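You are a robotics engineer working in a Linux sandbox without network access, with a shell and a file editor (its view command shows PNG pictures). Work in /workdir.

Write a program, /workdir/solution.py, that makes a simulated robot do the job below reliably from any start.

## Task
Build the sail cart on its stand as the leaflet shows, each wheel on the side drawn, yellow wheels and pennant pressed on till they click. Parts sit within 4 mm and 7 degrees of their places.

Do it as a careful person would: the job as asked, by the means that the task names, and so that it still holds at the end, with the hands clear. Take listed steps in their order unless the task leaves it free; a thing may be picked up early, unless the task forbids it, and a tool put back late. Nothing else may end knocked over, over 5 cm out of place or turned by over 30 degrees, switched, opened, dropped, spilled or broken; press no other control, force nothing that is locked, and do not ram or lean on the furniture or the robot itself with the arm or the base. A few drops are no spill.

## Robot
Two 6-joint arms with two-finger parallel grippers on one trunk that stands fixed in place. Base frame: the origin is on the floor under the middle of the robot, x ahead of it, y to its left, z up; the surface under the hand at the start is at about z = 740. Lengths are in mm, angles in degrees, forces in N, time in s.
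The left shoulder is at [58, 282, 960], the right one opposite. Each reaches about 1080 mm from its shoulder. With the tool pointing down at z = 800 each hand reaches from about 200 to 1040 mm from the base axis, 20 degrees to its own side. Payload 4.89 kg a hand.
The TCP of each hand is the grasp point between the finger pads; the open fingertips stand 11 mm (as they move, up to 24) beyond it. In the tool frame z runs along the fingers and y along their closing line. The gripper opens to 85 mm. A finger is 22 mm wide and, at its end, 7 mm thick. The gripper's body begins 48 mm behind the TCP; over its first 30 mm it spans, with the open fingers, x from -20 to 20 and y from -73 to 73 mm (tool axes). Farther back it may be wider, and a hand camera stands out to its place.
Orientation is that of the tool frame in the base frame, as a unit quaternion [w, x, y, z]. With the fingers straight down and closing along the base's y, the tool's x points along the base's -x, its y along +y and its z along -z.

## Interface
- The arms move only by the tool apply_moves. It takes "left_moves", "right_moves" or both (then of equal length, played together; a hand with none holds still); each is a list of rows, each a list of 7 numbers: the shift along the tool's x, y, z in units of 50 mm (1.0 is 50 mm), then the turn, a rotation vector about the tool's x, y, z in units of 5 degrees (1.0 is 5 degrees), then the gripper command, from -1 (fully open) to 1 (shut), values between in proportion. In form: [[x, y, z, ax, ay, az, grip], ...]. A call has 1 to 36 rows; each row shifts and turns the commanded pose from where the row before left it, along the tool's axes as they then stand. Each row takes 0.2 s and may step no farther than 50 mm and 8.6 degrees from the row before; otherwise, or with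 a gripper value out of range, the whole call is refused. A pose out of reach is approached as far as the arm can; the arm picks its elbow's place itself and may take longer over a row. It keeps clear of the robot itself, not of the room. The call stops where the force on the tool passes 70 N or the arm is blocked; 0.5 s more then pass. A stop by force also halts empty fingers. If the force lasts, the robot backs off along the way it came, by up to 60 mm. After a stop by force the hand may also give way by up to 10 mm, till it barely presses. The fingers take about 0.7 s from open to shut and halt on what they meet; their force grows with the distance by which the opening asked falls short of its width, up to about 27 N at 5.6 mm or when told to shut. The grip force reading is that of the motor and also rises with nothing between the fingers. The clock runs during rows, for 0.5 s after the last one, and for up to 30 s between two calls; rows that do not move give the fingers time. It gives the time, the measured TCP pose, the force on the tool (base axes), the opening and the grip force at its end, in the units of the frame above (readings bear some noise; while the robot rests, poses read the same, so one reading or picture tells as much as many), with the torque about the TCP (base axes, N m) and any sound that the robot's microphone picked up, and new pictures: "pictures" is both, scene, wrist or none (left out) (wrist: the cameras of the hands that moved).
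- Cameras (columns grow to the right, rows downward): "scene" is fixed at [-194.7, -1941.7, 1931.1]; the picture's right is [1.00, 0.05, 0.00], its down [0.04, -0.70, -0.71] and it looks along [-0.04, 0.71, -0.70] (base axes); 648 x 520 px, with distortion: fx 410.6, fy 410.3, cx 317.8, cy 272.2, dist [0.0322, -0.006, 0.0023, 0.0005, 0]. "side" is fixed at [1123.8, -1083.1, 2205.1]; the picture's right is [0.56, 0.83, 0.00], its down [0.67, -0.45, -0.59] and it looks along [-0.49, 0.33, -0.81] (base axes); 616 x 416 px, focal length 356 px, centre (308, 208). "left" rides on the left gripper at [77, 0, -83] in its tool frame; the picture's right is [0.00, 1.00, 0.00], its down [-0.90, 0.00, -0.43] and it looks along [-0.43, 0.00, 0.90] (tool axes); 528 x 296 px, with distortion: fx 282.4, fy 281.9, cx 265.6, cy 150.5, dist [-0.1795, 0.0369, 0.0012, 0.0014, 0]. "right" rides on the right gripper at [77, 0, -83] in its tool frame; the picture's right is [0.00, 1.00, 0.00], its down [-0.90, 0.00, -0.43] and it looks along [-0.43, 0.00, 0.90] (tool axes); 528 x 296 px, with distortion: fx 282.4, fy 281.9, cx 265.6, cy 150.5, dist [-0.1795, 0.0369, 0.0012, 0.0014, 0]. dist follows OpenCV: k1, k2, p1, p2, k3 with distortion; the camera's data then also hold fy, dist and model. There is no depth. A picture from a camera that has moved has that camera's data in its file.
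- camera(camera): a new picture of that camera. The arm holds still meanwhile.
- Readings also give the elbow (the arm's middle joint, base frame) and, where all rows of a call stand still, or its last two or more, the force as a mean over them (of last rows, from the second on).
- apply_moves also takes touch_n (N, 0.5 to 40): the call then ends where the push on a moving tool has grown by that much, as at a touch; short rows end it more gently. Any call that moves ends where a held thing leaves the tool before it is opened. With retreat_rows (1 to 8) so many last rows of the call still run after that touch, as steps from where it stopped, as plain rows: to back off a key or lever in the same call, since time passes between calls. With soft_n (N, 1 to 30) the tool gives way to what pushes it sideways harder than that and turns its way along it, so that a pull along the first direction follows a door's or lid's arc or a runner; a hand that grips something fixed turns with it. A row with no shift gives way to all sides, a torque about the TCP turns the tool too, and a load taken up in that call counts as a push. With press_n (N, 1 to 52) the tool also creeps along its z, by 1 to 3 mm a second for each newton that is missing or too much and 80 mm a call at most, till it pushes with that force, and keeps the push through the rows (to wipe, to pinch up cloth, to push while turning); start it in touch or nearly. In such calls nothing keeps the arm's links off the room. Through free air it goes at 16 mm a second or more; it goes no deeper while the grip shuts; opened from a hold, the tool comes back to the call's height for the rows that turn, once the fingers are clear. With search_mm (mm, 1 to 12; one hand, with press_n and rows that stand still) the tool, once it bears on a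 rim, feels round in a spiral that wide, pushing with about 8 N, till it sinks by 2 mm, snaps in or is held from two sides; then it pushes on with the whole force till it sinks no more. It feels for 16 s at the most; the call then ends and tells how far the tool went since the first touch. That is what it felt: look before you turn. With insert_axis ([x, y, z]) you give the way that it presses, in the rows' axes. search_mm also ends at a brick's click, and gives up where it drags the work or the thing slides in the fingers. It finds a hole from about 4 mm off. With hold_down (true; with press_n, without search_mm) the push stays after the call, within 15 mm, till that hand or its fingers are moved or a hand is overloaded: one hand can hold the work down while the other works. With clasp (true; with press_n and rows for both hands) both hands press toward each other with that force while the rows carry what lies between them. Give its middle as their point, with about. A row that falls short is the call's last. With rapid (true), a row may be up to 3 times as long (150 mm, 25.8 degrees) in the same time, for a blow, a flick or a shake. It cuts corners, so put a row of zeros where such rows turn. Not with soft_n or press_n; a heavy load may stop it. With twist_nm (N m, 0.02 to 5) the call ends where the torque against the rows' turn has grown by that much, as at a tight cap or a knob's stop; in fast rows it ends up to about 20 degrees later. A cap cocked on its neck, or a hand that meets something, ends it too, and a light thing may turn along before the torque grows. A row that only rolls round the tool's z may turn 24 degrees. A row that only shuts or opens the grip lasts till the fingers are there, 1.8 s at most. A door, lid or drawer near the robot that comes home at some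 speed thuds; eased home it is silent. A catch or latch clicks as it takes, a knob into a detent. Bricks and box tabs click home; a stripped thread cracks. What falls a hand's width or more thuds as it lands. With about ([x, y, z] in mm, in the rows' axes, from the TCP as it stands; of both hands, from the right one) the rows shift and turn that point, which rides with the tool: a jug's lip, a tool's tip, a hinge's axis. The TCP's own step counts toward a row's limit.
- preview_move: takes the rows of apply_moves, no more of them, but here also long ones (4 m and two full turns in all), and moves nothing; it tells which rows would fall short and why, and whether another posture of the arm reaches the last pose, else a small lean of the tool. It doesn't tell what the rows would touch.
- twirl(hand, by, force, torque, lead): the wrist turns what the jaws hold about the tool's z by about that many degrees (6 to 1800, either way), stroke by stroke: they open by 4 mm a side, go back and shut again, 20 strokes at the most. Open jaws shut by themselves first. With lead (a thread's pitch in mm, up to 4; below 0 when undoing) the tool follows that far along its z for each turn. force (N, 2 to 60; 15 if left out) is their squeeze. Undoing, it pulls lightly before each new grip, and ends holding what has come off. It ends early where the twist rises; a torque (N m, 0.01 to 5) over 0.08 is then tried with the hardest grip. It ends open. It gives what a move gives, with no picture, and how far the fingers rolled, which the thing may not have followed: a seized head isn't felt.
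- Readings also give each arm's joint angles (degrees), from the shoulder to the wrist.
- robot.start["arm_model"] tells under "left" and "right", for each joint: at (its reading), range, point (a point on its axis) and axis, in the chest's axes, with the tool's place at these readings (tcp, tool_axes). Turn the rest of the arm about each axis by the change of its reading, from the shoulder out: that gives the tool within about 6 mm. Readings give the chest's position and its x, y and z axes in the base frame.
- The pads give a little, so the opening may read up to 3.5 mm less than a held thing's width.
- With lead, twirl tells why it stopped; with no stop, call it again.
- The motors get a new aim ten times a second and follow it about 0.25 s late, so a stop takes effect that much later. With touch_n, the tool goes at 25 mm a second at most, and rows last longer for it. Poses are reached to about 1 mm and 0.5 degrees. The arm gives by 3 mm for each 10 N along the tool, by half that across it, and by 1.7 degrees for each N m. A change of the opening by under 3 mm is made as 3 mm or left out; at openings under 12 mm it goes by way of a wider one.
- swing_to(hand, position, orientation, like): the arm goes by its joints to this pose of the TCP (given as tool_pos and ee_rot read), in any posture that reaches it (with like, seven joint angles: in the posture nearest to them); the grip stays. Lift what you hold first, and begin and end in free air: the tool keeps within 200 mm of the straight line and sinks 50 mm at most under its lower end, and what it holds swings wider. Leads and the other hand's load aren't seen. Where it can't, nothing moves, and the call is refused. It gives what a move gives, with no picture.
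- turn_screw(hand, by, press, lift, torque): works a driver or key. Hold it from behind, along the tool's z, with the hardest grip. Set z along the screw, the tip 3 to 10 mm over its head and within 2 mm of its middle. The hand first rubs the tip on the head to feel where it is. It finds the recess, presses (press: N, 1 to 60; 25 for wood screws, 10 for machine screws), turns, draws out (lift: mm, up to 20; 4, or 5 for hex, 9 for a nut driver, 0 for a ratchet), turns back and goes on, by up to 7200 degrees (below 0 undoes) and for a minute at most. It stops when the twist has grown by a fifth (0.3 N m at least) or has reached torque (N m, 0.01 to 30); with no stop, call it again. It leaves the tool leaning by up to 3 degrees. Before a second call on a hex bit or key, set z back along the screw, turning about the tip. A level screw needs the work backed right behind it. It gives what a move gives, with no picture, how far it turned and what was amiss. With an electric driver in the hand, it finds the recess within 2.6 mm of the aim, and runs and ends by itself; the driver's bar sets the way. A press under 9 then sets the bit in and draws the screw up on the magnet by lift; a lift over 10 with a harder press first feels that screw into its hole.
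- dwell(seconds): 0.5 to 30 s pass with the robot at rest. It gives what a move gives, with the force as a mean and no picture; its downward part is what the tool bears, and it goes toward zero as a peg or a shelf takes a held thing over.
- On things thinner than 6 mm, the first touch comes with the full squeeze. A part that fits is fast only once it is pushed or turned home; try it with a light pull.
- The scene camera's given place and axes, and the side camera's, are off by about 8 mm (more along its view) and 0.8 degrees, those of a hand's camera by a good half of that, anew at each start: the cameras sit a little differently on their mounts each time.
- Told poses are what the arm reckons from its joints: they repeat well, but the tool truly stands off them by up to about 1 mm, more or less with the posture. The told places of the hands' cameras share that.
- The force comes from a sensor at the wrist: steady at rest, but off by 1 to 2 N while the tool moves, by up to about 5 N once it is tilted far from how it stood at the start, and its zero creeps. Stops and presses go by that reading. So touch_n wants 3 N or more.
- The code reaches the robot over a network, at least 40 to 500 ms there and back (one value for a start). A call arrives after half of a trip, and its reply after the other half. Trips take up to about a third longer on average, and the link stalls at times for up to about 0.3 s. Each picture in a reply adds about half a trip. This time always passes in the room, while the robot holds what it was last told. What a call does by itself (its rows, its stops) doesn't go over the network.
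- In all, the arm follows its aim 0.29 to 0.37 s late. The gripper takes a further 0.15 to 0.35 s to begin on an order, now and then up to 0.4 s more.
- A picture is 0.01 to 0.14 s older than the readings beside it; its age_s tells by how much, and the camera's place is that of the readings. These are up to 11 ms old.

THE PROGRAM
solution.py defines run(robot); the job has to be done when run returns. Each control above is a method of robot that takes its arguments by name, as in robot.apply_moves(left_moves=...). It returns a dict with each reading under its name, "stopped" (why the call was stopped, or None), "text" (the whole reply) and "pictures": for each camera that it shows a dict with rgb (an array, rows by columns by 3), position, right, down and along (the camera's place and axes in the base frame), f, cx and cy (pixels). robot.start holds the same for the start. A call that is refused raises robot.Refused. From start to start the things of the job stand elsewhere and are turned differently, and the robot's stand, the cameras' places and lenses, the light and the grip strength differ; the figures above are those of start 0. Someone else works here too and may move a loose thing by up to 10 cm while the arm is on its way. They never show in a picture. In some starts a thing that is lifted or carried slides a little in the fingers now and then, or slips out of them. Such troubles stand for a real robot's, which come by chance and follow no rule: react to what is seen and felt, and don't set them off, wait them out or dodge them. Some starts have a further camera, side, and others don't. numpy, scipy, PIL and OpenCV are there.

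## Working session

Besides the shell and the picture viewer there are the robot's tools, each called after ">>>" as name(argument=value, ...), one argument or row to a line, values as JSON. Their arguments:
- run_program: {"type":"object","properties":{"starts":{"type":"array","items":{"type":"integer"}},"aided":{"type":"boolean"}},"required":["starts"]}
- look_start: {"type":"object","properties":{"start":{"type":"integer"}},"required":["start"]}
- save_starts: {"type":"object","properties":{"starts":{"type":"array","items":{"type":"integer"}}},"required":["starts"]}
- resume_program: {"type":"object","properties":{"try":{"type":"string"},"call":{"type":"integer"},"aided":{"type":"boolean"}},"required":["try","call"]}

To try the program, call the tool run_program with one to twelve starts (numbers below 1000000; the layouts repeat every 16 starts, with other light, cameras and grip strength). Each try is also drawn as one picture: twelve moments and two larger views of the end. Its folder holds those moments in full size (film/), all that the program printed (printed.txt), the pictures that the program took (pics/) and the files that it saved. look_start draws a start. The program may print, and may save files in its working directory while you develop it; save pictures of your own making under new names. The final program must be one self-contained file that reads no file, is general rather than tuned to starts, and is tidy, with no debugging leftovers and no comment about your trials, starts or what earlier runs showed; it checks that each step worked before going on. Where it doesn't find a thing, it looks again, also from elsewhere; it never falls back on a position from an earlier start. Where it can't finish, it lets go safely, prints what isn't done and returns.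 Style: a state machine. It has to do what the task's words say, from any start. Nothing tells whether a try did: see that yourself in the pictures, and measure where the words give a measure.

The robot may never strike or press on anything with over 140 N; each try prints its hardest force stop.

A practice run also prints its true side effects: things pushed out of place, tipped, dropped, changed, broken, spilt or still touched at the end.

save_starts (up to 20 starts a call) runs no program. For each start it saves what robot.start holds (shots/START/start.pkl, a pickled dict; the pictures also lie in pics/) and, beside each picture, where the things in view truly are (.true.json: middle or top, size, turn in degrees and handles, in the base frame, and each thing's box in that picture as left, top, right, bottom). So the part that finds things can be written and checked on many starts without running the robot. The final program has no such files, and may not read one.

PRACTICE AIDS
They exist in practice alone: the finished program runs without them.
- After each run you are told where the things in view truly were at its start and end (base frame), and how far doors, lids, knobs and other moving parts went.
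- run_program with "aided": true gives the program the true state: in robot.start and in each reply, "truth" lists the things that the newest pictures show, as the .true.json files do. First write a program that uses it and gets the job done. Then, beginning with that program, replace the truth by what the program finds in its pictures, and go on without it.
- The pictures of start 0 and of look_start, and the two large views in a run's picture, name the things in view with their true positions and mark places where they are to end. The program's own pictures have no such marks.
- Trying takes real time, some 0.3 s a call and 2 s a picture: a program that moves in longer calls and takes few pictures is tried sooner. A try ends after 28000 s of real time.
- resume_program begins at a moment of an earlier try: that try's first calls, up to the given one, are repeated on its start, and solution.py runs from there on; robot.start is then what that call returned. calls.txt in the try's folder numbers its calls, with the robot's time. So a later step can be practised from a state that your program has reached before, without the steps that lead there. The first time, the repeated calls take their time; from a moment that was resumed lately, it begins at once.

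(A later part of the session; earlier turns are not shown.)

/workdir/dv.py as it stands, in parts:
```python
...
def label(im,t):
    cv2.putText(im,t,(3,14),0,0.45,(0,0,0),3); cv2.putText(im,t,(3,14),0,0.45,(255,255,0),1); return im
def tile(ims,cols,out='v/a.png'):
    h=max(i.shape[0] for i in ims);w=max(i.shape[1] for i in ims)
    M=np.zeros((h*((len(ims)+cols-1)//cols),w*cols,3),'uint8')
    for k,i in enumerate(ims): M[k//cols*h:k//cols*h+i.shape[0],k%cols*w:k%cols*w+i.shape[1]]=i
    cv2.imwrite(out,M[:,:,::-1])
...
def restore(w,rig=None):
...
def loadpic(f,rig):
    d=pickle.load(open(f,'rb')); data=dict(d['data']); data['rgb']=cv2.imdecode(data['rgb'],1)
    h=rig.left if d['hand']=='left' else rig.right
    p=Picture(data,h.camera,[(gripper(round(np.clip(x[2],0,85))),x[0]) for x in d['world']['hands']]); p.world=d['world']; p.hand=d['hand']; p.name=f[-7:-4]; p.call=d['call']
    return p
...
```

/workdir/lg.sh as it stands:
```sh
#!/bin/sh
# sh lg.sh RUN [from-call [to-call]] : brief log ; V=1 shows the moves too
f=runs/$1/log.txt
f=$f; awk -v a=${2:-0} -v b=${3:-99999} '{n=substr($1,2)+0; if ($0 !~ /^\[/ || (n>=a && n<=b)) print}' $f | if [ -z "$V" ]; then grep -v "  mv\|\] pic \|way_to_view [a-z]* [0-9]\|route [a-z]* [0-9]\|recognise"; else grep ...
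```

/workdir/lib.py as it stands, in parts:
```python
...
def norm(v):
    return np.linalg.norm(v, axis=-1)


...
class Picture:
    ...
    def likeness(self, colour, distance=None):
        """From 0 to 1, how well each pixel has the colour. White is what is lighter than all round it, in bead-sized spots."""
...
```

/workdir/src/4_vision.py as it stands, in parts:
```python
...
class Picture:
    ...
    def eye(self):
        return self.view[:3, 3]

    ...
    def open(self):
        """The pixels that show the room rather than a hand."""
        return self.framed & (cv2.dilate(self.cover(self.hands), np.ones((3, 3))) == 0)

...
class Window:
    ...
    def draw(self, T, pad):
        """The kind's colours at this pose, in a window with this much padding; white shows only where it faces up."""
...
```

```bash
cd /workdir; V=1 W=200 sh lg.sh 017_start37 724 765 | grep -v "relocate\|pic \|mv . [0-9][0-9] \["; V=1 W=200 sh lg.sh 017_start41 708 745 | grep -v "relocate\|pic \|mv . [0-9][0-9] \["
```

```text
[726] route left None (0.8s)
[726] route left None (0.7s)
[726] route left None (0.8s)
[726] route left None (0.6s)
[729] creep 0.8
[729] moved [ 0.19 0.06 -0.71] [ 0.25 0.02 -0.16] [137, 138, 139]
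[729] measure True [-0.46 0.6 33.08 -0.15 0.05 0.27] cart [ 0.87 -0.02 0.13 0.29 0.14 -0.61]
[729] STATE insert mast#8
[732] mv r 2 [723.91 26.6 982.24] err [-0.17 0.61 0.09] 0.4 F [0.4 1.7 1.6] op 8.0
[733] mv r 2 [723.81 25.4 978.14] err [-0.29 -0.59 -0.11] 0.4 F [0.9 1.2 1.4] op 8.0
[734] mv r 2 [724.51 26.2 976.94] err [ 0.4 0.2 -0.11] 0.3 F [1.4 1.1 1.2] op 8.0
[735] mv r 2 [724.51 26.1 975.94] err [0.39 0.1 0.09] 0.3 F [0.8 1.8 1.4] op 8.0
[736] mv r 2 [724.61 26.2 974.94] err [0.49 0.2 0.29] 0.3 F [0.4 1.8 1.5] op 8.0
[737] mv r 2 [723.61 26.5 975.84] err [-0.51 0.5 -0.01] 0.4 F [-0.1 1.5 0.7] op 8.0
[738] mv r 2 [724.41 25.3 974.94] err [ 0.29 -0.7 0.29] 0.3 F [1.5 1.5 1.6] op 8.0
[739] mv r 2 [723.41 25.5 976.04] err [-0.71 -0.5 0.19] 0.3 F [0.5 0.9 0.4] op 8.0
[740] mv r 2 [724.61 26.3 974.74] err [0.49 0.3 0.09] 0.3 F [0.9 0.9 0.6] op 8.0
[740] short 23.6
[741] mv r 7 {'touch_n': 3.5} [724.51 26.2 973.74] err [0.11 0.03 6.13] 0.2 F [1.2 0.9 1.3] op 8.0
[741] TEXT stopped in row 3 (right hand): the force on the tool changed by as much as was asked
[741] short 22.6
[742] mv r 6 {'touch_n': 4.5} [724.41 26.1 973.74] err [-0.13 -0.11 6.09] 0.0 F [1.2 0.7 1.4] op 8.0
[742] TEXT stopped in row 4 (right hand): the force on the tool changed by as much as was asked
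[743] mv r 3 {'press_n': 6, 'search_mm': 2.5, 'insert_axis': [0.008035919983427961, -0.006267434517854564, 0.9999480702789438]} [723.71 26.1 973.14] err [-0.7 0. -0.6] 1.3 F [ 2.4 -0.3 6.9] op 8.0
[743] TEXT the right tool went since the first touch: [-0.7, -0.2, -0.8]
[743] short 22.0
[743] TROUBLE the mast does not go in
[743] STATE recover mast#8
[744] mv r 3 [723.61 25.9 978.64] err [-0.47 -0.09 -3.51] 0.8 F [0.7 0.9 0.5] op 8.0
[744] STATE carry mast#8
[744] plan_carry mast ('r (3, 12, 0) w8 z[ 0. 0. -1.] c0.5 lean1', None) (0.0s)
[746] mv r 3 [723.61 26. 982.64] err [-0.47 0.01 0.49] 0.4 F [0.7 0.8 0.7] op 8.0
[746] STATE align mast#8
[753] creep 0.9
[753] moved [0.22 0.59 0.05] [-0.7 0.44 0.37] [140, 141, 142]
[753] measure True [-1.71 1.25 31.86 0.75 0.71 -0.87] cart [ 0.86 0.22 0.26 0.34 0.11 -0.34]
[753] STATE insert mast#8
[756] mv r 2 [724.21 27. 981.14] err [-0.18 0.52 -0.57] 0.4 F [1. 0.9 0.6] op 8.0
[757] mv r 2 [724.81 26.2 978.14] err [ 0.4 -0.29 0.33] 0.2 F [0.4 1.4 1.1] op 8.0
[758] mv r 2 [724.31 27.1 976.44] err [-0.11 0.61 -0.17] 0.2 F [1.2 1.2 1.7] op 8.0
[759] mv r 2 [724.41 25.9 975.64] err [-0.02 -0.59 0.23] 0.2 F [0.6 1.4 1.2] op 8.0
[760] mv r 2 [724.31 27. 974.84] err [-0.12 0.51 0.63] 0.6 F [1.3 0.5 1.5] op 8.0
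[761] mv r 2 [724.31 27.2 974.74] err [-0.12 0.71 -0.67] 0.2 F [0.6 1. 1.2] op 8.0
[762] mv r 2 [725.41 26. 974.34] err [ 0.98 -0.49 0.13] 0.2 F [1.2 0.8 1.3] op 8.0
[763] mv r 2 [724.21 26.1 975.14] err [-0.22 -0.39 -0.27] 0.2 F [0.6 1.3 1.2] op 8.0
[764] mv r 2 [724.41 26. 974.24] err [-0.02 -0.49 0.03] 0.5 F [0.6 1.1 1.2] op 8.0
[764] short 23.5
[765] mv r 7 {'touch_n': 3.5} [724.11 25.8 966.74] err [-0.35 -0.46 -0.46] 0.3 F [1.3 0.5 1.5] op 8.0
[765] short 16.0
[710] route left None (0.5s)
[710] route left None (0.5s)
[710] route left None (0.4s)
[710] route left None (0.7s)
[710] route left None (0.9s)
[713] creep 0.5
[713] recognise mast 0.39 [725.9 139.9 995.9] z[-0. -0.52 -0.85] x[ 0.02 0.85 -0.52] (2.2s)
[713] moved [ 0.32 0.35 -0.86] [-0.06 0.38 0.26] [137, 138, 139]
[713] measure True [-0.9 -0.13 32.33 -0.72 0.5 -0.37] cart [ 0.56 0.14 0.15 0.17 -0.09 0.27]
[713] STATE insert mast#8
[716] mv r 2 [724.62 76.58 982.06] err [ 0.09 -0.3 0.22] 0.2 F [-0.3 1.3 -0.3] op 8.1
[717] mv r 2 [724.32 76.68 978.06] err [-0.22 -0.19 0.12] 0.2 F [-0.1 1.6 0.3] op 8.1
[718] mv r 2 [724.52 76.88 977.16] err [-0.03 0.01 0.42] 0.2 F [-0.1 1.3 0.3] op 8.1
[719] mv r 2 [724.42 77.68 975.26] err [-0.13 0.81 -0.28] 0.2 F [-0.4 1.4 0. ] op 8.1
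[720] mv r 2 [724.42 76.58 974.46] err [-0.13 -0.29 0.12] 0.4 F [-0.7 1.1 0.1] op 8.1
[721] mv r 2 [724.42 76.78 975.26] err [-0.13 -0.09 -0.28] 0.2 F [-0.5 1.5 -0.9] op 8.1
[722] mv r 2 [724.42 76.88 974.16] err [-0.13 0.01 -0.18] 0.2 F [-0.3 1.7 -1. ] op 8.1
[722] short 23.3
[723] mv r 7 {'touch_n': 3.5} [724.22 76.68 973.66] err [-0.29 -0.18 6.23] 0.1 F [ 0.2 1.1 -0.5] op 8.1
[723] TEXT stopped in row 5 (right hand): the force on the tool changed by as much as was asked
[723] short 22.8
[724] mv r 6 {'touch_n': 4.5} [724.22 76.78 973.66] err [-0.02 0.11 6.32] 0.0 F [ 0.3 1.2 -0.4] op 8.1
[724] TEXT stopped in row 4 (right hand): the force on the tool changed by as much as was asked
[725] mv r 3 {'press_n': 6, 'search_mm': 2.5, 'insert_axis': [0.015372224930111592, -0.002653347351301094, 0.9998783198212327]} [724.72 75.48 972.96] err [ 0.5 -1.3 -0.7] 1.0 F [0.1 2.9 5.4] op 8.1
[725] TEXT the right tool went since the first touch: [0.4, -1.1, -0.4]
[725] short 22.1
[725] TROUBLE the mast does not go in
[725] STATE recover mast#8
[726] mv r 3 [724.62 75.68 978.36] err [ 0.09 -1.2 -3.48] 1.0 F [ 0.1 1.6 -0.8] op 8.1
[726] STATE carry mast#8
[726] plan_carry mast ('r (3, 12, 0) w8 z[ 0. 0. -1.] c0.5 lean1', None) (0.0s)
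[728] mv r 3 [724.82 77.18 982.26] err [0.29 0.3 0.42] 0.3 F [-0.9 1.5 -0.2] op 8.1
[728] STATE align mast#8
[735] creep 0.9
[735] recognise mast 0.36 [718.9 125.4 852.4] z[ 0.06 -0.66 0.75] x[ 0.82 -0.4 -0.41] (2.2s)
[735] moved [-1.34 -0.18 0.6 ] [ 0.03 -1.67 0.28] [140, 141, 142]
[735] measure True [ 3.54 -0.8 31.31 -0.32 -1.91 -0.35] cart [0.94 0.43 0.1 0.3 0.05 0.28]
[735] STATE insert mast#8
[738] mv r 2 [723.82 75.28 982.16] err [-0.69 -0.03 0.04] 0.3 F [-0.2 1.8 -0.8] op 8.1
[739] mv r 2 [724.82 75.28 978.06] err [ 0.29 -0.04 -0.16] 0.3 F [-0.6 1.8 -0.4] op 8.1
[740] mv r 2 [724.42 75.38 976.86] err [-0.11 0.06 -0.16] 0.3 F [-0.7 1.5 -0.4] op 8.1
[741] mv r 2 [724.52 75.38 975.96] err [-0.02 0.06 0.14] 0.3 F [-0.8 1.7 0. ] op 8.1
[742] mv r 2 [724.42 75.48 974.46] err [-0.13 0.16 -0.16] 0.4 F [-0.5 1.9 -0.5] op 8.1
[742] short 23.3
[743] mv r 7 {'touch_n': 3.5} [724.72 75.38 967.76] err [ 0.2 -0.03 0.06] 0.2 F [-0.3 2. -0.2] op 8.1
[743] short 16.6
[744] mv r 15 {'touch_n': 6} [724.72 75.58 951.26] err [0.11 0.16 0.5 ] 0.2 F [0.2 1.4 0.2] op 8.1
[744] short 0.1
[744] STATE release mast#8
[745] mv r 1 [724.72 75.58 951.26] err [0.11 0.16 0.5 ] 0.2 F [0.2 1.3 0.1] op 16.6
```

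```bash
cd /workdir; V=1 W=200 sh lg.sh 017_start30 55 236 | grep -v "  mv" | head -90; echo ...;  V=1 W=200 sh lg.sh 017_start30 500 580 | grep -v "  mv" | head -60
```

```text
[55] pic 17 left
[57] mv l 7 [768.68 491.74 942.35] err [-0.43 0.06 -0.1 ] 0.2 F [-0.1 -0.2 0.2] op 85.2
[58] pic 18 left
[60] mv l 6 [588.58 491.74 942.65] err [-0.53 -0.14 0.2 ] 0.2 F [0.2 0.3 0.2] op 85.2
[61] pic 19 left
[61] recognise axle 0.87 [592.7 265.2 751. ] z[ 0.01 -0.01 1. ] x[ 1. 0.01 -0.01] (2.5s)
[61] recognise axle 0.85 [559.4 49. 750.6] z[ 0. -0. 1.] x[ 0.99 -0.13 -0.01] (16.7s)
[61] recognise yellow wheel 0.92 [844.2 209. 750.6] z[-0.01 -0. 1. ] x[ 1. -0. 0.01] (2.1s)
[61] recognise yellow wheel 0.93 [698.2 502.8 748.5] z[-0. -0.02 1. ] x[1. 0.05 0. ] (6.3s)
[61] recognise seat 0.86 [692.7 -99.1 760.4] z[-0.01 0.01 1. ] x[-0.36 -0.93 0.01] (5.3s)
[61] recognise nose 0.93 [ 579.3 -161.5 760. ] z[ 0.02 -0.01 1. ] x[-0.19 -0.98 -0.01] (3.1s)
[61] recognise pennant 0.85 [ 837.3 -263. 758. ] z[ 0.99 0.17 -0. ] x[-0.16 0.97 -0.18] (4.9s)
[61] recognise bead 0.69 [758.5 530.8 746.7] z[0.03 1. 0.04] x[-0. -0.04 1. ] (6.7s)
[61] recognise bead 0.55 [503.1 400.1 754.9] z[ 0.04 -0.91 -0.4 ] x[ 0.05 -0.4 0.92] (5.3s)
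[61] recognise bead 0.09 [528.6 11.4 754.9] z[ 0.01 -1. 0. ] x[0. 0. 1.] (2.5s)
[61] recognise bead 0.37 [521.6 348.5 745.8] z[0.97 0.21 0.13] x[-0.12 -0.05 0.99] (5.9s)
[61] recognise bead 0.21 [ 685.2 -550.5 748.8] z[-0.99 0.15 0. ] x[ 0. -0. 1.] (2.3s)
[61] recognise bead 0.16 [534.1 73.9 743.1] z[-0.47 0.88 0. ] x[ 0. -0. 1.] (3.8s)
[61] recognise bead 0.14 [506.9 93.8 746.5] z[ 0.97 0.23 -0.01] x[0.01 0. 1. ] (0.8s)
[61] recognise bead 0.25 [536.1 59.5 755.9] z[-0.85 0.52 0. ] x[ 0. -0. 1.] (2.1s)
[61] STATE choose None
[61] STATE search bead#3
[63] mv l 27 [ 340.58 399.04 1200.25] err [ 0.58 -0.96 0.25] 0.2 F [ 0.4 0.5 -0.3] op 85.2
[65] mv r 15 [681.42 -8.94 935.27] err [-0.49 1.39 0.94] 0.2 F [ 0.4 0.2 -0.8] op 85.2
[66] pic 20 right
[68] mv r 26 [766.52 -9.74 934.57] err [-0.7 0.22 0.24] 0.2 F [ 0.3 -0.1 -1. ] op 85.2
[69] pic 21 right
[71] mv r 6 [ 737.12 -186.24 913.67] err [ 0.22 -0.31 0.26] 0.1 F [ 0.5 1.4 -0.9] op 85.2
[72] pic 22 right
[74] mv r 25 [ 682.02 -240.04 934.57] err [0.37 0.29 0.24] 0.3 F [ 0.7 0.4 -0.9] op 85.2
[75] pic 23 right
[77] mv r 13 [ 339.82 -399.14 1199.67] err [-0.18 0.86 -0.33] 0.2 F [ 0.8 0.2 -1. ] op 85.2
[79] mv l 13 [682.08 248.34 942.05] err [ 0.86 0.53 -0.4 ] 0.1 F [ 0. 1.2 -0.1] op 85.2
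[80] pic 24 left
[82] mv l 23 [775.58 270.74 942.35] err [-0.04 0.96 -0.1 ] 0.2 F [-0.3 0.8 0. ] op 85.2
[83] pic 25 left
[85] mv l 7 [768.78 491.74 942.95] err [-0.33 0.06 0.5 ] 0.1 F [ 0.2 0.4 -0.4] op 85.2
[86] pic 26 left
[88] mv l 6 [589.08 490.74 941.65] err [-0.03 -1.14 -0.8 ] 0.2 F [ 0.3 -0.3 -0.3] op 85.2
[89] pic 27 left
[89] recognise bead 0.19 [ 987.4 -137.9 739.6] z[ 0. -0. 1.] x[ 1. 0.01 -0. ] (0.2s)
[89] recognise bead 0.55 [502.6 399.7 755.6] z[ 0.02 -0.92 -0.4 ] x[ 0.05 -0.39 0.92] (0.7s)
[89] recognise bead 0.12 [536. -3.1 754.4] z[-0.94 0.35 -0. ] x[-0. 0. 1.] (0.4s)
[89] recognise bead 0.40 [525.7 348.3 746.3] z[0. 1. 0.] x[ 0. -0. 1.] (0.8s)
[89] recognise bead 0.12 [ 672.5 -553.2 740.3] z[0. 0. 1.] x[ 1. 0.01 -0. ] (0.3s)
[89] recognise bead 0.24 [974.5 286.2 750.4] z[ 0.09 -1. -0. ] x[-0. -0. 1.] (0.3s)
[89] recognise bead 0.40 [520.7 352.8 746.5] z[ 1. -0.1 0. ] x[-0. 0. 1.] (1.1s)
[89] recognise bead 0.24 [ 511.4 -172. 758.9] z[ 0. 0. -1.] x[ 0.28 -0.96 -0. ] (0.2s)
[89] recognise bead 0.21 [ 990.3 -137.3 739.6] z[ 0. -0. 1.] x[ 1. 0.07 -0. ] (0.1s)
[89] recognise bead 0.54 [506. 400.7 754.1] z[-0.02 -0.85 -0.53] x[ 0.05 -0.53 0.85] (0.6s)
[91] mv l 6 [485.38 416.14 822.15] err [-0.01 -0.26 -0.07] 0.3 F [ 0.6 0.7 -0.2] op 85.2
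[92] pic 28 left
[94] mv l 34 [490.48 436.34 814.45] err [ 0.09 -0.6 0.36] 0.2 F [-0.2 0.6 1.3] op 85.2
[95] pic 29 left
[95] relocate bead 0.12 [511.2 403.6 752.5] z[ 0.33 -0.88 -0.35] x[ 0.08 -0.35 0.94] (2.3s)
[95] recognise bead 0.27 [511.6 416.3 746.6] z[-0.03 1. 0.01] x[-0. -0.01 1. ] (1.8s)
[95] moved [0. 0. 0.] [0. 0. 0.] [28, 29]
[95] recognise bead 0.11 [536.1 -2.5 754.5] z[-0.94 0.35 -0. ] x[-0. 0. 1.] (2.1s)
[95] recognise bead 0.41 [525.7 348.1 746.3] z[-0. 1. 0.] x[ 0. -0. 1.] (4.0s)
[97] mv l 4 [509.98 394.94 809.55] err [-0.11 -0.48 0.1 ] 0.2 F [0. 1.3 0.7] op 85.2
[98] pic 30 left
[100] mv l 17 [502.78 317.24 809.85] err [-0.11 0.39 0.09] 0.2 F [-0.6 0.6 -0.3] op 85.2
[101] pic 31 left
[101] relocate bead 0.25 [534. 341.8 745.2] z[0.23 0.97 0. ] x[ 0. -0. 1.] (0.4s)
[101] recognise bead 0.39 [521.7 351.9 746.3] z[ 0.89 0.46 -0. ] x[0. 0. 1.] (1.2s)
[101] moved [0. 0. 0.] [0. 0. 0.] [30, 31]
[101] recognise bead 0.13 [ 686.8 -547.9 750. ] z[-1. -0.06 -0.01] x[-0.01 0. 1. ] (0.3s)
[101] recognise bead 0.23 [971. 284.7 749.2] z[-0.21 0.98 0.02] x[ 0. -0.02 1. ] (0.8s)
[101] recognise bead 0.39 [532.6 351.4 746.5] z[-0.99 0.11 -0. ] x[-0. 0. 1.] (5.5s)
[101] recognise bead 0.25 [ 508. -172.9 745.3] z[-0.8 0.6 0.01] x[ 0. -0. 1.] (1.5s)
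[103] mv l 24 [610.38 98.54 942.35] err [-0.67 0.65 -0.1 ] 0.6 F [ 0.9 1.1 -0.5] op 85.2
[104] pic 32 left
[106] mv l 13 [ 339.18 398.44 1200.65] err [-0.82 -1.56 0.65] 0.3 F [1. 0.7 0.7] op 85.2
[108] mv r 12 [ 612.22 -249.94 934.67] err [0.58 0.31 0.34] 0.2 F [ 0.9 0. -0.6] op 85.2
[109] pic 33 right
[111] mv r 7 [ 681.62 -460.74 934.87] err [ 0.22 -0.41 0.54] 0.2 F [ 0.9 0.2 -1.3] op 85.2
[112] pic 34 right
[114] mv r 27 [ 798.92 -479.04 935.17] err [0.26 0.65 0.84] 0.1 F [ 0.8 0. -1. ] op 85.2
[115] pic 35 right
[117] mv r 6 [ 906.12 -383.64 913.97] err [-0.5 0.52 0.46] 0.2 F [ 0.8 -0.8 -0.8] op 85.2
[118] pic 36 right
[120] mv r 26 [ 340.12 -400.14 1199.57] err [ 0.12 -0.14 -0.43] 0.1 F [ 1. 0.2 -0.6] op 85.2
[122] mv l 27 [939.18 521.44 941.65] err [ 0.04 -0.05 -0.8 ] 0.2 F [-0.1 0. 0. ] op 85.2
[123] pic 37 left
[125] mv l 8 [751.68 623.04 922.05] err [-0.73 -0.03 0.21] 0.3 F [-0.2 0.5 0.2] op 85.2
[126] pic 38 left
[128] mv l 7 [532.88 647.44 919.25] err [0.37 0.11 0.34] 0.4 F [-0.6 0.2 0.3] op 85.2
[129] pic 39 left
[131] mv l 7 [519.68 452.44 943.65] err [0.61 0.48 1.2 ] 0.3 F [ 0.2 0.6 -0.7] op 85.2
[132] pic 40 left
...
[500] mv r 6 [ 906.62 -384.14 913.07] err [-0. 0.02 -0.44] 0.4 F [ 2.1 -0.1 -0.8] op 85.2
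[501] pic 130 right
[503] mv r 26 [ 339.32 -399.54 1199.67] err [-0.68 0.46 -0.33] 0.3 F [ 2.3 1.1 -0.3] op 85.2
[505] mv l 27 [939.68 519.74 942.75] err [ 0.54 -1.75 0.3 ] 0.1 F [-0.1 0.6 0.2] op 85.2
[506] pic 131 left
[508] mv l 8 [752.78 622.74 922.15] err [ 0.37 -0.33 0.31] 0.2 F [-0.4 1.5 0.4] op 85.2
[509] pic 132 left
[511] mv l 7 [533.18 647.34 918.95] err [0.67 0.01 0.04] 0.4 F [0.3 0.5 0.5] op 85.2
[512] pic 133 left
[514] mv l 7 [518.68 452.54 942.55] err [-0.39 0.58 0.1 ] 0.3 F [ 1.3 0.9 -0.1] op 85.2
[515] pic 134 left
[515] recognise bead 0.20 [516.7 354.6 747.1] z[0.99 0.13 0. ] x[-0. -0. 1.] (0.8s)
[515] recognise bead 0.13 [885.6 718.5 750.4] z[-0.87 -0.49 -0. ] x[-0. -0. 1.] (0.3s)
[515] recognise bead 0.16 [ 517.5 -341. 750.6] z[-0.98 0.19 0. ] x[ 0. -0. 1.] (0.3s)
[515] recognise bead 0.04 [686.8 175.3 750.6] z[0. 0. 1.] x[ 1. -0. -0.] (0.3s)
[515] recognise bead 0.22 [748.3 522.2 738.7] z[-0. 0. 1.] x[ 1. -0. 0.] (0.6s)
[515] recognise bead 0.17 [ 492.8 -264.4 749.5] z[-0.71 -0.7 -0.01] x[-0.01 -0. 1. ] (0.3s)
[515] recognise bead 0.34 [507.2 37.3 760.4] z[ 0.65 -0.7 0.29] x[-0.22 0.2 0.96] (0.8s)
[515] recognise bead 0.20 [870.9 726.4 747.7] z[ 0.47 -0.88 0. ] x[-0. 0. 1.] (0.2s)
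[515] recognise bead 0.19 [528.7 346. 746.8] z[-0.76 0.65 -0. ] x[-0. 0. 1.] (0.8s)
[515] recognise bead 0.08 [883.9 713.7 750.7] z[0.04 1. 0. ] x[-0. -0. 1.] (0.7s)
[515] recognise bead 0.16 [ 505.7 -338.9 750.7] z[ 0.99 -0.16 -0. ] x[ 0. -0. 1.] (0.7s)
[515] recognise bead 0.17 [703.6 169.8 798.6] z[-0. 0. 1.] x[ 1. -0.01 0. ] (0.3s)
[515] recognise bead 0.22 [748.3 522.3 738.6] z[-0. 0. 1.] x[1. 0. 0.] (0.4s)
[515] recognise bead 0.20 [ 495.1 -266. 749.6] z[-0.68 -0.74 -0. ] x[-0. -0. 1.] (0.2s)
[515] recognise bead 0.33 [503.5 31.5 761.5] z[ 1. -0.01 -0.01] x[ 0.01 -0.02 1. ] (0.6s)
[517] mv l 11 [483.58 70.24 823.85] err [-0.27 -0.1 0.95] 0.2 F [ 0.2 1.7 -0.2] op 85.2
[518] pic 135 left
[520] mv l 19 [464.78 49.24 822.45] err [0.35 0.66 0.86] 0.3 F [-0.9 2.2 0.9] op 85.2
[521] pic 136 left
[521] relocate bead 0.34 [503.5 39.4 761.4] z[ 1. -0. -0.01] x[ 0.01 -0.01 1. ] (0.7s)
[521] recognise bead 0.42 [523. 51.3 743.7] z[-0.01 -1. -0. ] x[ 0. -0. 1.] (1.3s)
[521] moved [0. 0. 0.] [0. 0. 0.] [135, 136]
[521] recognise bead 0.20 [876.7 715.9 747.7] z[-0.47 0.88 -0. ] x[-0. 0. 1.] (0.2s)
[523] mv l 20 [ 340.58 399.74 1200.35] err [ 0.58 -0.26 0.35] 0.3 F [ 0.9 0.2 -0.4] op 85.2
[525] mv r 14 [ 681.02 -151.84 871.57] err [-0.82 0.85 -0.61] 0.2 F [ 2.1 -1.7 -0.4] op 85.2
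[526] pic 137 right
[528] mv r 15 [ 861.02 -151.84 872.27] err [-0.82 1.05 0.09] 0.1 F [ 2. -1.3 -0.3] op 85.2
[529] pic 138 right
[531] mv r 9 [ 842.32 -406.04 847.67] err [ 0.3 -0.35 -0.07] 0.2 F [ 1.9 -2.1 -0.7] op 85.2
[532] pic 139 right
[534] mv r 8 [ 719.92 -375.44 858.47] err [0.07 0.01 0.03] 0.2 F [ 2.1 -1.8 -0.2] op 85.2
[535] pic 140 right
[537] mv r 14 [ 339.82 -398.94 1200.27] err [-0.18 1.06 0.27] 0.2 F [ 2.1 0.7 -0.5] op 85.2
[539] mv l 15 [681.08 100.54 875.45] err [ 0.29 0.26 -1.08] 0.2 F [-1.9 3.1 -0.1] op 85.2
[540] pic 141 left
[542] mv l 16 [816.48 136.94 914.75] err [-0.38 0.49 -0.78] 0.2 F [-0.6 1.2 0.1] op 85.2
[543] pic 142 left
[545] mv l 15 [727.48 364.14 880.15] err [0.39 0.01 0.65] 0.3 F [-2.1 1.3 -0.7] op 85.2
[546] pic 143 left
[548] mv l 27 [721.08 347.94 862.95] err [ 0.18 0.21 -0.34] 0.3 F [-1.9 3.1 1.2] op 85.2
[549] pic 144 left
[549] recognise bead 0.10 [ 931.4 -134.6 747. ] z[-0. 0. 1.] x[1. 0.01 0. ] (0.2s)
[549] recognise bead 0.70 [545.1 344.8 740.3] z[ 0.01 -0.01 1. ] x[ 1. 0.05 -0.01] (1.0s)
[551] mv l 7 [634.88 289.04 781.15] err [-0.05 0.15 -0.79] 0.3 F [-1.8 3.1 0.9] op 85.2
[552] pic 145 left
[554] mv l 21 [588.08 369.54 805.25] err [ 0.04 -0.02 0.01] 0.2 F [0.9 3. 1.2] op 85.2
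[555] pic 146 left
[555] relocate bead 0.73 [544.7 344.7 740.2] z[ 0.01 -0.01 1. ] x[ 1. 0.05 -0.01] (0.3s)
[555] moved [-0.36 -0.14 -0.16] [ 0.05 -0.01 -0. ] [145, 146]
```

```bash
cd /workdir; cat > t23.py <<'EOF'
from dv import *
import sys
run=sys.argv[1]; c=eval(sys.argv[2]); half=int(sys.argv[3]); ims=[]
for k in map(int,sys.argv[4:]):
    f=f'runs/{run}/p{k:03d}.pkl'; rig=restore(pickle.load(open(f,'rb'))['world']); p=loadpic(f,rig)
    ims.append(label(draw(p,[],c,half,300,1.0),f'{k} eye {p.eye.round()}'))
tile(ims,4)
EOF
python3 t23.py 017_start30 "(545,344,746)" 60 16 19 24 27 30 31 40 134 143 144 145 146; cat src/4_vision.py
```

```text
# ---------------------------------------------------------------- pictures, and fitting the models to them

BOARD_RGB = np.array([92., 103., 112.])
HUES = {'red': (358, 12, 0.33), 'orange': (21, 10, 0.28), 'brown': (16, 11, 0.25), 'wood': (41, 14, 0.13),
        'timber': (29, 23, 0.17), 'yellow': (50, 8, 0.55), 'green': (132, 22, 0.25), 'teal': (172, 16, 0.35),
        'blue': (219, 14, 0.42), 'purple': (266, 20, 0.25)}
CANVAS = np.array([660, 372])
FREE, RESTING = (15, 15, 15, 20, 20, 20), (15, 15, 0.8, 1.5, 1.5, 20)


class Unknown:
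    """A pose to be estimated: a guess, changed by three shifts and three turns in a frame, each with a spread."""

    def __init__(self, guess, spread, frame=None):
        self.frame = guess if frame is None else frame
        self.rest, self.spread, self.change = inv(self.frame) @ guess, np.array(spread, float), np.zeros(6)

    @property
    def value(self):
        return self.frame @ twist(self.change) @ self.rest


class Camera:
    """What is learnt about a hand's camera: how it sits on the hand, its colour cast, and how far off its arm reckons."""

    def __init__(self):
        self.mount, self.gain, self.offset = Unknown(CAMERA, (6, 6, 6, 1, 1, 1)), None, np.zeros(3)


class Picture:
    """A hand camera's picture, freed of distortion. hands lists the grippers as they stood, as (shape, pose)."""

    def __init__(self, data, camera, hands):
        self.camera, self.hands, self.masks = camera, hands, {}
        axes = Rotation.from_matrix(np.array([data['right'], data['down'], data['along']]).T).as_matrix()
        self.tool = pose(data['position'] + camera.offset, axes) @ inv(CAMERA)
        self.slip = Unknown(np.eye(4), (0.3, 0.3, 0.3, 0.05, 0.05, 0.05))
        self.f = data['f']
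        lens = np.array([[self.f, 0, data['cx']], [0, data.get('fy', self.f), data['cy']], [0, 0, 1]])
        ideal = np.array([[self.f, 0, CANVAS[0] / 2], [0, self.f, CANVAS[1] / 2], [0, 0, 1]])
        u, v = cv2.initUndistortRectifyMap(lens, np.array(data.get('dist', np.zeros(5))), None, ideal, CANVAS, cv2.CV_32FC1)
        height, width = data['rgb'].shape[:2]
        self.framed = (u > 1) & (u < width - 2) & (v > 1) & (v < height - 2)
        rgb = cv2.remap(data['rgb'].astype(np.float32), u, v, cv2.INTER_CUBIC, borderMode=cv2.BORDER_REPLICATE)
        if camera.gain is None:
            camera.gain = 128 / np.median(rgb[self.framed], 0)
        self.glare = rgb.max(2) > 250
        self.rgb = cv2.GaussianBlur(rgb * camera.gain.astype(np.float32), (0, 0), 0.6)

    @property
    def view(self):
        return self.tool @ self.slip.value @ self.camera.mount.value

    @property
    def eye(self):
        return self.view[:3, 3]

    def project(self, points):
        local = apply(inv(self.view), points)
        return local[..., :2] / np.maximum(local[..., 2:], 1) * self.f + CANVAS / 2

    def ray(self, pixel):
        return unit(self.view[:3, :3] @ np.append((pixel - CANVAS / 2) / self.f, 1))

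    def on_level(self, pixel, z):
        ray = self.ray(pixel)
        return self.eye + ray * (z - self.eye[2]) / min(ray[2], -0.05)

    def shows(self, points, bodies=(), margin=0.):
        """Which of the points are in the picture and hidden by neither a hand nor one of the bodies."""
        u, v = np.clip(self.project(points), 0, CANVAS - 1).astype(int).T
        framed = self.framed[v, u] & (u > 0) & (v > 0) & (u < CANVAS[0] - 1) & (v < CANVAS[1] - 1)
        return framed & ~hidden(self.eye, points, self.hands, 0.7) & ~hidden(self.eye, points, bodies, margin)

    def cover(self, bodies, chosen=lambda solid, distance: True):
        """The pixels that the bodies' chosen pieces take up."""
        mask, back = np.zeros(CANVAS[::-1], np.uint8), inv(self.view)
        for shape, T in bodies:
            for solid in shape.solids:
                local = apply(back @ T, solid.points)
                if local[:, 2].min() > 5 and chosen(solid, norm(local.mean(0))):
                    fill(mask, local[:, :2] / local[:, 2:] * self.f + CANVAS / 2, 1)
        return mask

    @cached_property
    def open(self):
        """The pixels that show the room rather than a hand."""
        return self.framed & (cv2.dilate(self.cover(self.hands), np.ones((3, 3))) == 0)

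    def likeness(self, colour, distance=None):
        """From 0 to 1, how well each pixel has the colour. White is what is lighter than all round it, in bead-sized spots."""
        spot = colour == 'white' and int(5.5 * self.f / (distance or self.eye[2] - BOARD_Z)) * 4 + 1
        if (colour, spot) not in self.masks:
            hue, saturation, value = cv2.split(cv2.cvtColor(np.maximum(self.rgb, 1), cv2.COLOR_RGB2HSV))
            if spot:
                ground = cv2.morphologyEx(cv2.GaussianBlur(value, (0, 0), 1.2), cv2.MORPH_OPEN, np.ones((spot, spot)))
                level = np.maximum(1.12 * ground, (ground + cv2.dilate(value, np.ones((spot // 2,) * 2))) / 2)
                terms = [(value / level - 1) / 0.08 + 0.5, (0.17 - saturation) / 0.06 + 0.5]
            else:
                middle, tolerance, least = HUES[colour]
                terms = [(tolerance - np.abs((hue - middle + 180) % 360 - 180)) / 5 + 0.5, (saturation - least) / 0.1 + 0.5]
                if colour in ('wood', 'timber'):
                    terms = [np.maximum(np.minimum(*terms), 0.55 * self.glare), (0.6 - saturation * (colour == 'wood')) / 0.1 + 0.5]
            self.masks[colour, spot] = np.clip(np.minimum(*terms), 0, 1).astype(np.float32)
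        return self.masks[colour, spot]

    def edges(self, shape, T, bodies, reach):
        """Points on the shape's edges, the edges' normals in the picture, where they show within reach, and how clearly."""
        points, along, outward, owner = shape.visible(apply(inv(T), self.eye), 2.5 / self.f)
        points = apply(T, points)
        keep = self.shows(points, bodies, 0.2) if len(points) else np.zeros(0, bool)
        points, along, outward, owner = points[keep], along[keep] @ T[:3, :3].T, outward[keep] @ T[:3, :3].T, owner[keep]
        pixels = self.project(points)
        if not len(points):
            return points, pixels, pixels, np.zeros(0)
        tangent = unit(self.project(points + along * 0.01) - pixels)
        normal = tangent[:, ::-1] * (-1, 1)
        normal *= np.where(((self.project(points + outward * 0.01) - pixels) * normal).sum(1) < 0, -1, 1)[:, None]
        steps = np.arange(-reach - 2, reach + 2.01, 0.5)
        lines = pixels[:, None] + steps[:, None] * normal[:, None]

        def profile(image, which=slice(None)):
            maps = [(lines[which] + k * tangent[which, None]).astype(np.float32) for k in (-1, 0, 1)]
            return sum(cv2.remap(image, m[..., 0], m[..., 1], cv2.INTER_CUBIC) for m in maps) / 3

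        colours = profile(self.rgb)
        slope = norm(colours[:, 4:-2] - colours[:, 2:-4])
        score = np.sqrt(slope) * np.exp(-0.5 * (steps[3:-3] / (0.7 * reach)) ** 2)
        for i, solid in enumerate(shape.solids):
            which = (owner == i) & (norm(outward) > 0)
            if solid.colour in HUES and which.any():
                like = np.clip(profile(self.likeness(solid.colour), which), 0, 1)
                score[which] *= (0.15 + like[:, :-6]) * (1.4 - like[:, 6:])
        peaks = (slope[:, 1:-1] >= slope[:, :-2]) & (slope[:, 1:-1] > slope[:, 2:]) & (slope[:, 1:-1] > 5)
        best = (score[:, 1:-1] * peaks).argmax(1) + 1
        a, b, c = (slope[np.arange(len(best)), best + k] for k in (-1, 0, 1))
        offset = steps[best + 3] + np.clip(0.25 * (a - c) / (a - 2 * b + c - 1e-6), -0.5, 0.5)
        return points, normal, pixels + offset[:, None] * normal, np.minimum(b / 25, 1) * peaks.any(1)


def fill(mask, corners, value):
    hull = cv2.convexHull(np.clip(corners * 16, -1e5, 1e5).astype(np.int32))
    cv2.fillConvexPoly(mask, hull, value, shift=4)


def fit(pictures, things, bodies=(), reaches=(6, 4, 2.5, 1.5, 1.5), mounts=False):
    """Fits things, given as (shape, Unknown), to the pictures' edges; gives the share of each one's edges that agree."""
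    unknowns = [u for _, u in things] + [p.slip for p in pictures] + [p.camera.mount for p in pictures if mounts]
    unknowns = list(dict.fromkeys(unknowns))
    columns = {u: slice(6 * i, 6 * i + 6) for i, u in enumerate(unknowns)}
    prior = np.concatenate([u.spread for u in unknowns]) ** -2.
    for picture in pictures:
        picture.slip.change = np.zeros(6)
    for reach in reaches:
        rows, errors, trusts, agree, seen = [], [], [], np.zeros(len(things)), np.full(len(things), 1e-6)
        placed = [(shape, u.value) for shape, u in things]
        for picture in pictures:
            for i, (shape, u) in enumerate(things):
                points, normal, found, clear = picture.edges(*placed[i], [*bodies, *placed[:i], *placed[i + 1:]], reach)
                pixels = picture.project(points)
                pull = np.stack([((picture.project(points + 0.01 * axis) - pixels) * normal).sum(1) / 0.01 for axis in (X, Y, Z)], 1)
                J = np.zeros((len(points), len(prior)))
                for v, frame, sign in [(u, u.frame, 1), (picture.slip, picture.tool, -1), (picture.camera.mount, picture.tool @ CAMERA, -1)]:
                    if v in columns:
                        lever = np.radians(np.cross(points - apply(frame, v.change[:3]), pull))
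                        J[:, columns[v]] = sign * np.c_[pull @ frame[:3, :3], lever @ frame[:3, :3]]
                rows.append(J)
                errors.append(((pixels - found) * normal).sum(1))
                trusts.append(clear)
                agree[i] += np.exp(-0.5 * (errors[-1] / 0.8) ** 2) @ np.sqrt(clear)
                seen[i] += len(clear)
        J, error, trust = np.vstack(rows), np.concatenate(errors), np.concatenate(trusts)
        change, step = np.concatenate([u.change for u in unknowns]), np.zeros(len(prior))
        for scale in np.linspace(0.5, 0.2, 6) * reach:
            weight = trust / (1 + ((error + J @ step) / scale) ** 2) / max(0.6, 0.3 * reach) ** 2
            step = -np.linalg.solve(J.T @ (J * weight[:, None]) + np.diag(prior), J.T @ (weight * error) + prior * change)
        for u in unknowns:
            u.change = u.change + step[columns[u]]
    return agree / seen


class Window:
    """A small piece of a picture round a place, with the evidence for and against a kind's colours."""

    def __init__(self, picture, kind, place, search, bodies):
        self.picture, self.kind, self.back, distance = picture, kind, inv(picture.view), norm(place - picture.eye)
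        pixel = picture.project(place)
        pixels_per_mm = picture.f / distance * (1 + (norm(pixel - CANVAS / 2) / picture.f) ** 2)
        radius = (kind.shape.radius + norm(kind.centre - kind.shape.middle)) * pixels_per_mm * 1.1
        self.scale = min((12 + 5 * np.sqrt(kind.shape.radius)) / radius, 1.5)
        self.half, self.pad = int(radius * self.scale) + 2, int(search * pixels_per_mm * self.scale) + 1
        self.corner = pixel - (self.half + self.pad) / self.scale
        covered = picture.cover(bodies, lambda solid, far: far < distance or solid.colour in kind.colours)
        known = (picture.open & (covered == 0)).astype(np.float32)
        warp, size = np.c_[np.eye(2), -self.corner] * self.scale, (2 * (self.half + self.pad) + 1,) * 2
        self.known = cv2.warpAffine(known, warp, size)
        self.evidence = np.dstack([cv2.warpAffine((2 * picture.likeness(c, distance) - 1) * known, warp, size) for c in kind.colours])

    def draw(self, T, pad):
        """The kind's colours at this pose, in a window with this much padding; white shows only where it faces up."""
        shape, size, eye = self.kind.shape, 2 * (self.half + pad) + 1, apply(inv(T), self.picture.eye)
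        labels, camera = np.zeros((size, size), np.uint8), self.back @ T

        def paint(points, label):
            local = apply(camera, points)
            pixels = local[:, :2] / np.maximum(local[:, 2:], 1) * self.picture.f + CANVAS / 2
            fill(labels, (pixels - self.corner) * self.scale + pad - self.pad, label)

        for solid in sorted(shape.solids, key=lambda solid: -solid.heights(eye).max()):
            points = solid.points
            if solid.colour == 'white':
                lit = (solid.planes[:, :3] @ T[2, :3] > 0.35) & (solid.heights(eye) > 0)
                points = points[(solid.heights(points)[:, lit] > -0.01).any(1)]
            if len(points):
                paint(points, self.kind.colours.index(solid.colour) + 1 if solid.colour else 0)
        for outline, normal in shape.rims:
            if (eye - outline[0]) @ normal > 0:
                paint(outline, 0)
        return (labels[..., None] == np.arange(1, len(self.kind.colours) + 1)).astype(np.float32)

    def slide(self, T):
        """The best overlap as the drawing slides over the window, and the ray to the part's centre there."""
        _, score, _, at = cv2.minMaxLoc(cv2.matchTemplate(self.evidence, self.draw(T, 0), cv2.TM_CCORR))
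        pixel = self.picture.project(apply(T, self.kind.centre)) + (np.array(at) - self.pad) / self.scale
        return score, self.picture.ray(pixel)

    def overlap(self, T):
        """The areas where the drawing and the colours agree, that either takes up, and of the whole drawing."""
        drawn = self.draw(T, self.pad)
        halo = cv2.dilate(drawn, np.ones((9, 9))).reshape(drawn.shape) - drawn
        present = (self.evidence + self.known[..., None]) / 2
        return np.array([(drawn * present).sum(), (drawn * self.known[..., None] + halo * present).sum(), drawn.sum()])


def agreement(windows, T):
    """From 0 to 1, how well the colours bear out a pose."""
    shared, either, drawn = sum(window.overlap(T) for window in windows)
    return shared / max(either, 0.3 * drawn, 1)


def attitudes(kind, ups):
    """Rotations with each of these directions up, turned every way."""
    yaws = np.arange(0, 360, 6 if kind.shape.radius > 80 and len(ups) < 40 else 15 if len(ups) < 40 else 24)
    return np.vstack([turn(Z, yaws[:1] if kind.is_round and abs(up[2]) > 0.99 else yaws) @ turn_onto(up, Z) for up in ups])


def all_ups(kind):
    k = np.arange(90) + 0.5
    z, around = (np.cos(np.radians(np.arange(0, 181, 4.5))), 0) if kind.is_round else (1 - k / 45, 2.39996 * k)
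    return np.c_[np.sqrt(1 - z * z) * np.cos(around), np.sqrt(1 - z * z) * np.sin(around), z]


def candidates(kind, windows, place, rotations, floor, count):
    """The few poses whose colours fit best; with a floor's height, the part is taken to rest on it."""
    heights = (kind.centre - kind.shape.points) @ rotations[:, 2].T
    centres = np.tile(place, (len(rotations), 1))
    if floor is not None:
        centres[:, 2] = floor + heights.max(0)
    poses = pose(centres - rotations @ kind.centre, rotations)
    first = [windows[0].slide(T) for T in pose(place - rotations @ kind.centre, rotations)]
    scored = []
    for i in np.argsort([-score for score, _ in first])[:12 * count]:
        level = np.diag([0.001, 0.001, 0.001 if floor is None else 3])
        A, b = level.copy(), level @ centres[i]
        for window in windows:
            ray = window.slide(pose(place - rotations[i] @ kind.centre, rotations[i]))[1]
            across = np.eye(3) - np.outer(ray, ray)
            A, b = A + across, b + across @ window.picture.eye
        poses[i, :3, 3] += np.linalg.solve(A, b) - centres[i]
        scored.append((-agreement(windows, poses[i]), i))
    chosen = []
    for _, i in sorted(scored):
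        axes = slice(2, 3) if kind.is_round else slice(0, 3)
        if all(angle(rotations[i].T[axes], T[:3, :3].T[axes]).max() > 25 for T in chosen):
            chosen.append(poses[i])
    return chosen[:count]


def outline_matches(kind, pictures, T, spread, bodies, axes, count):
    """The few poses round T at which the part's edges fall on the clearest edges of the pictures."""
    frame = pose(apply(T, kind.centre), axes)
    steps = np.random.default_rng(0).normal(size=(4000, 6)) * np.array(spread) * 0.7
    changes, scores = frame @ pose(steps[:, :3], turn(steps[:, 3:], 1)) @ inv(frame), np.zeros(len(steps))
    for picture in pictures:
        points, normal, _, _ = picture.edges(kind.shape, T, bodies, 3)
        if len(points):
            pixels = picture.project(apply(changes, points))
            a, b = (cv2.remap(picture.rgb, *np.float32(pixels + side * normal).transpose(2, 0, 1), cv2.INTER_LINEAR) for side in (-1, 1))
            scores += np.minimum(norm(a - b) / 25, 1).sum(1)
    chosen = []
    for i in np.argsort(-scores)[:200]:
        if all(norm((steps[i] - steps[k]) * (1, 1, 1, 0.1, 0.1, 0.1)) > 1.5 for k in chosen):
            chosen.append(i)
    return changes[chosen[:count]] @ T


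def refine(kind, pictures, windows, T, spread, bodies, axes=np.eye(3)):
    """A pose fitted to the edges from a rough one, whose spread is given in these axes, and its merit from 0 to 1."""
    unknown = Unknown(T, spread, pose(apply(T, kind.centre), axes))
    reach = float(np.clip(round(0.2 * kind.shape.radius * pictures[0].f / norm(T[:3, 3] - pictures[0].eye)), 3, 10))
    edges = fit(pictures, [(kind.shape, unknown)], bodies, (reach, reach, min(reach, 4), 3, 2, 1.5, 1.5))[0]
    return (edges + agreement(windows, unknown.value)) / 2 if windows else edges, unknown.value


def relocate(kind, pictures, T, spread, bodies, axes=np.eye(3)):
    """The merit and the pose of a part that should be at T, but may have slid or turned; white is judged by its edges alone."""
    place = apply(T, kind.centre)
    windows = [Window(picture, kind, place, 15, bodies) for picture in pictures if kind.colour != 'white']
    best = refine(kind, pictures, windows, T, spread, bodies, axes)
    if best[0] < 0.8:
        turns = np.vstack([[np.eye(3)], *[turn(axis, np.arange(-3.5, 4) * size) for axis, size in zip(axes.T, spread[3:])]])
        starts = candidates(kind, windows, place, turns @ T[:3, :3], None, 3) if windows else []
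        for start in [*starts, *outline_matches(kind, pictures, T, spread, bodies, axes, 4 - len(starts))]:
            merit, found = refine(kind, pictures, windows, start, spread, bodies, axes)
            best = (merit, found) if merit > best[0] + 0.03 else best
    return best


def recognise(kind, pictures, place, bodies, floors, search=25):
    """The merit and the pose of a part that lies near the place, resting at one of the floors' heights or any other way."""
    best = 0, None
    for ups, level, spread in [(kind.rests, floor, RESTING) for floor in floors] + [(all_ups(kind), None, FREE)]:
        if level is None and (best[0] > 0.85 or floors and best[0] < 0.3):
            break
        windows = [Window(picture, kind, place, search, bodies) for picture in pictures]
        for T in candidates(kind, windows, place, attitudes(kind, ups), level, 4):
            merit, T = refine(kind, pictures, windows, T, spread, bodies)
            merit += 0.02 * (level is not None) + 0.02 * (T[2, 2] > 0.7)
            sunk = floors and apply(T, kind.shape.points)[:, 2].min() < min(floors) - 4
            if merit > best[0] and not sunk:
                best = merit, T
        place = place if best[0] < 0.4 else apply(best[1], kind.centre)
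    return best


def blobs(picture, colour, ignore):
    """The middle pixel, the area and the length of each patch of a colour, leaving out the pixels to ignore."""
    mask = ((picture.likeness(colour) > 0.5) & picture.open & (ignore == 0)).astype(np.uint8)
    _, _, stats, middles = cv2.connectedComponentsWithStats(cv2.morphologyEx(mask, cv2.MORPH_CLOSE, np.ones((5, 5))))
    return [(middle, area, max(w, h)) for middle, (_, _, w, h, area) in zip(middles[1:], stats[1:]) if area > 12]
```

View /workdir/v/a.png

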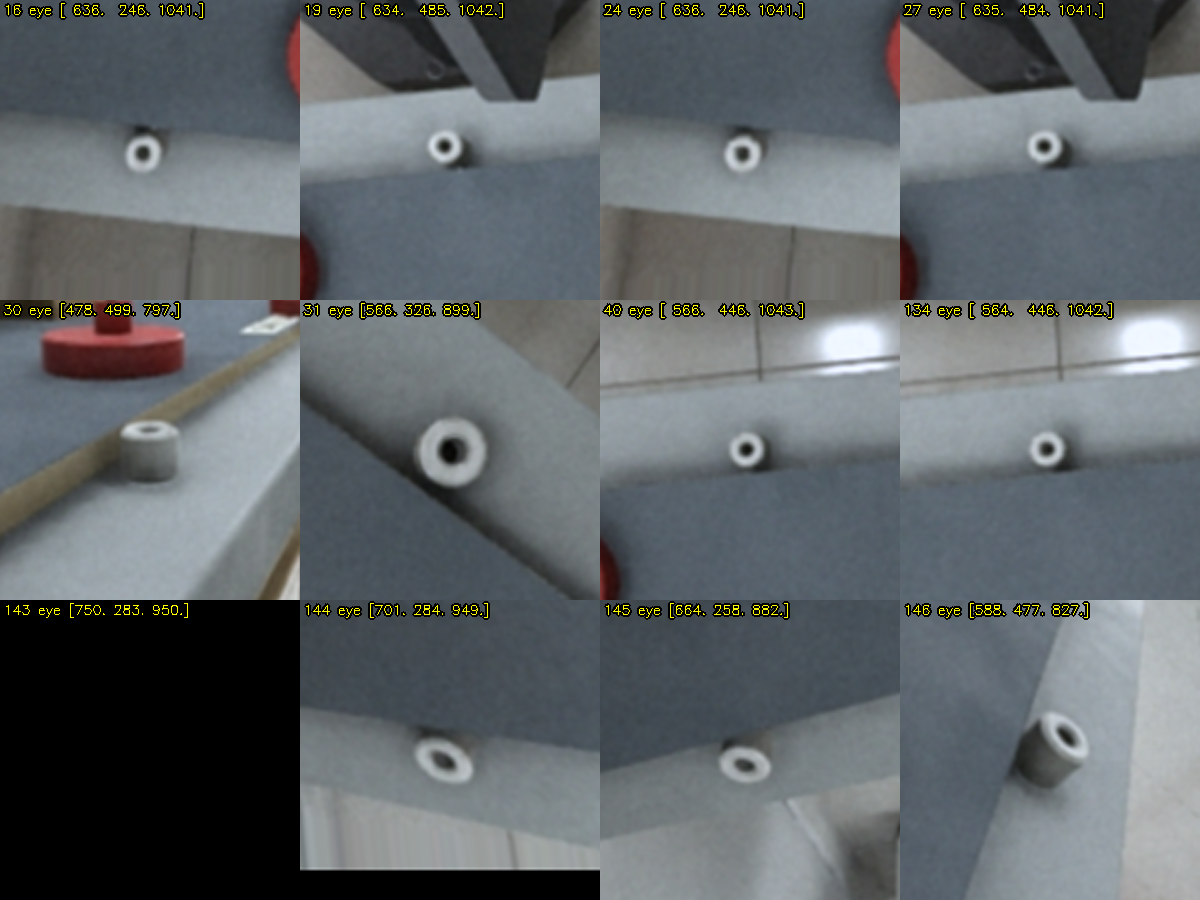

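```bash
cd /workdir; cat > t24.py <<'EOF'
from dv import *
import sys
run=sys.argv[1]; c=np.array(eval(sys.argv[2]),float); half=int(sys.argv[3]); ims=[]
for k in map(int,sys.argv[4:]):
    f=f'runs/{run}/p{k:03d}.pkl'; rig=restore(pickle.load(open(f,'rb'))['world']); p=loadpic(f,rig)
    ims.append(label(draw(p,[],c,half,300,1.0),f'{k} eye {p.eye.round()}'))
    m=p.likeness('white',norm(c-p.eye)); p.rgb=np.dstack([m*255]*3)
    ims.append(draw(p,[],c,half,300,1.0))
tile(ims,4)
EOF
python3 t24.py 017_start30 "(545,344,746)" 60 16 19 30 31 40 144
```

```text
(no output)
```

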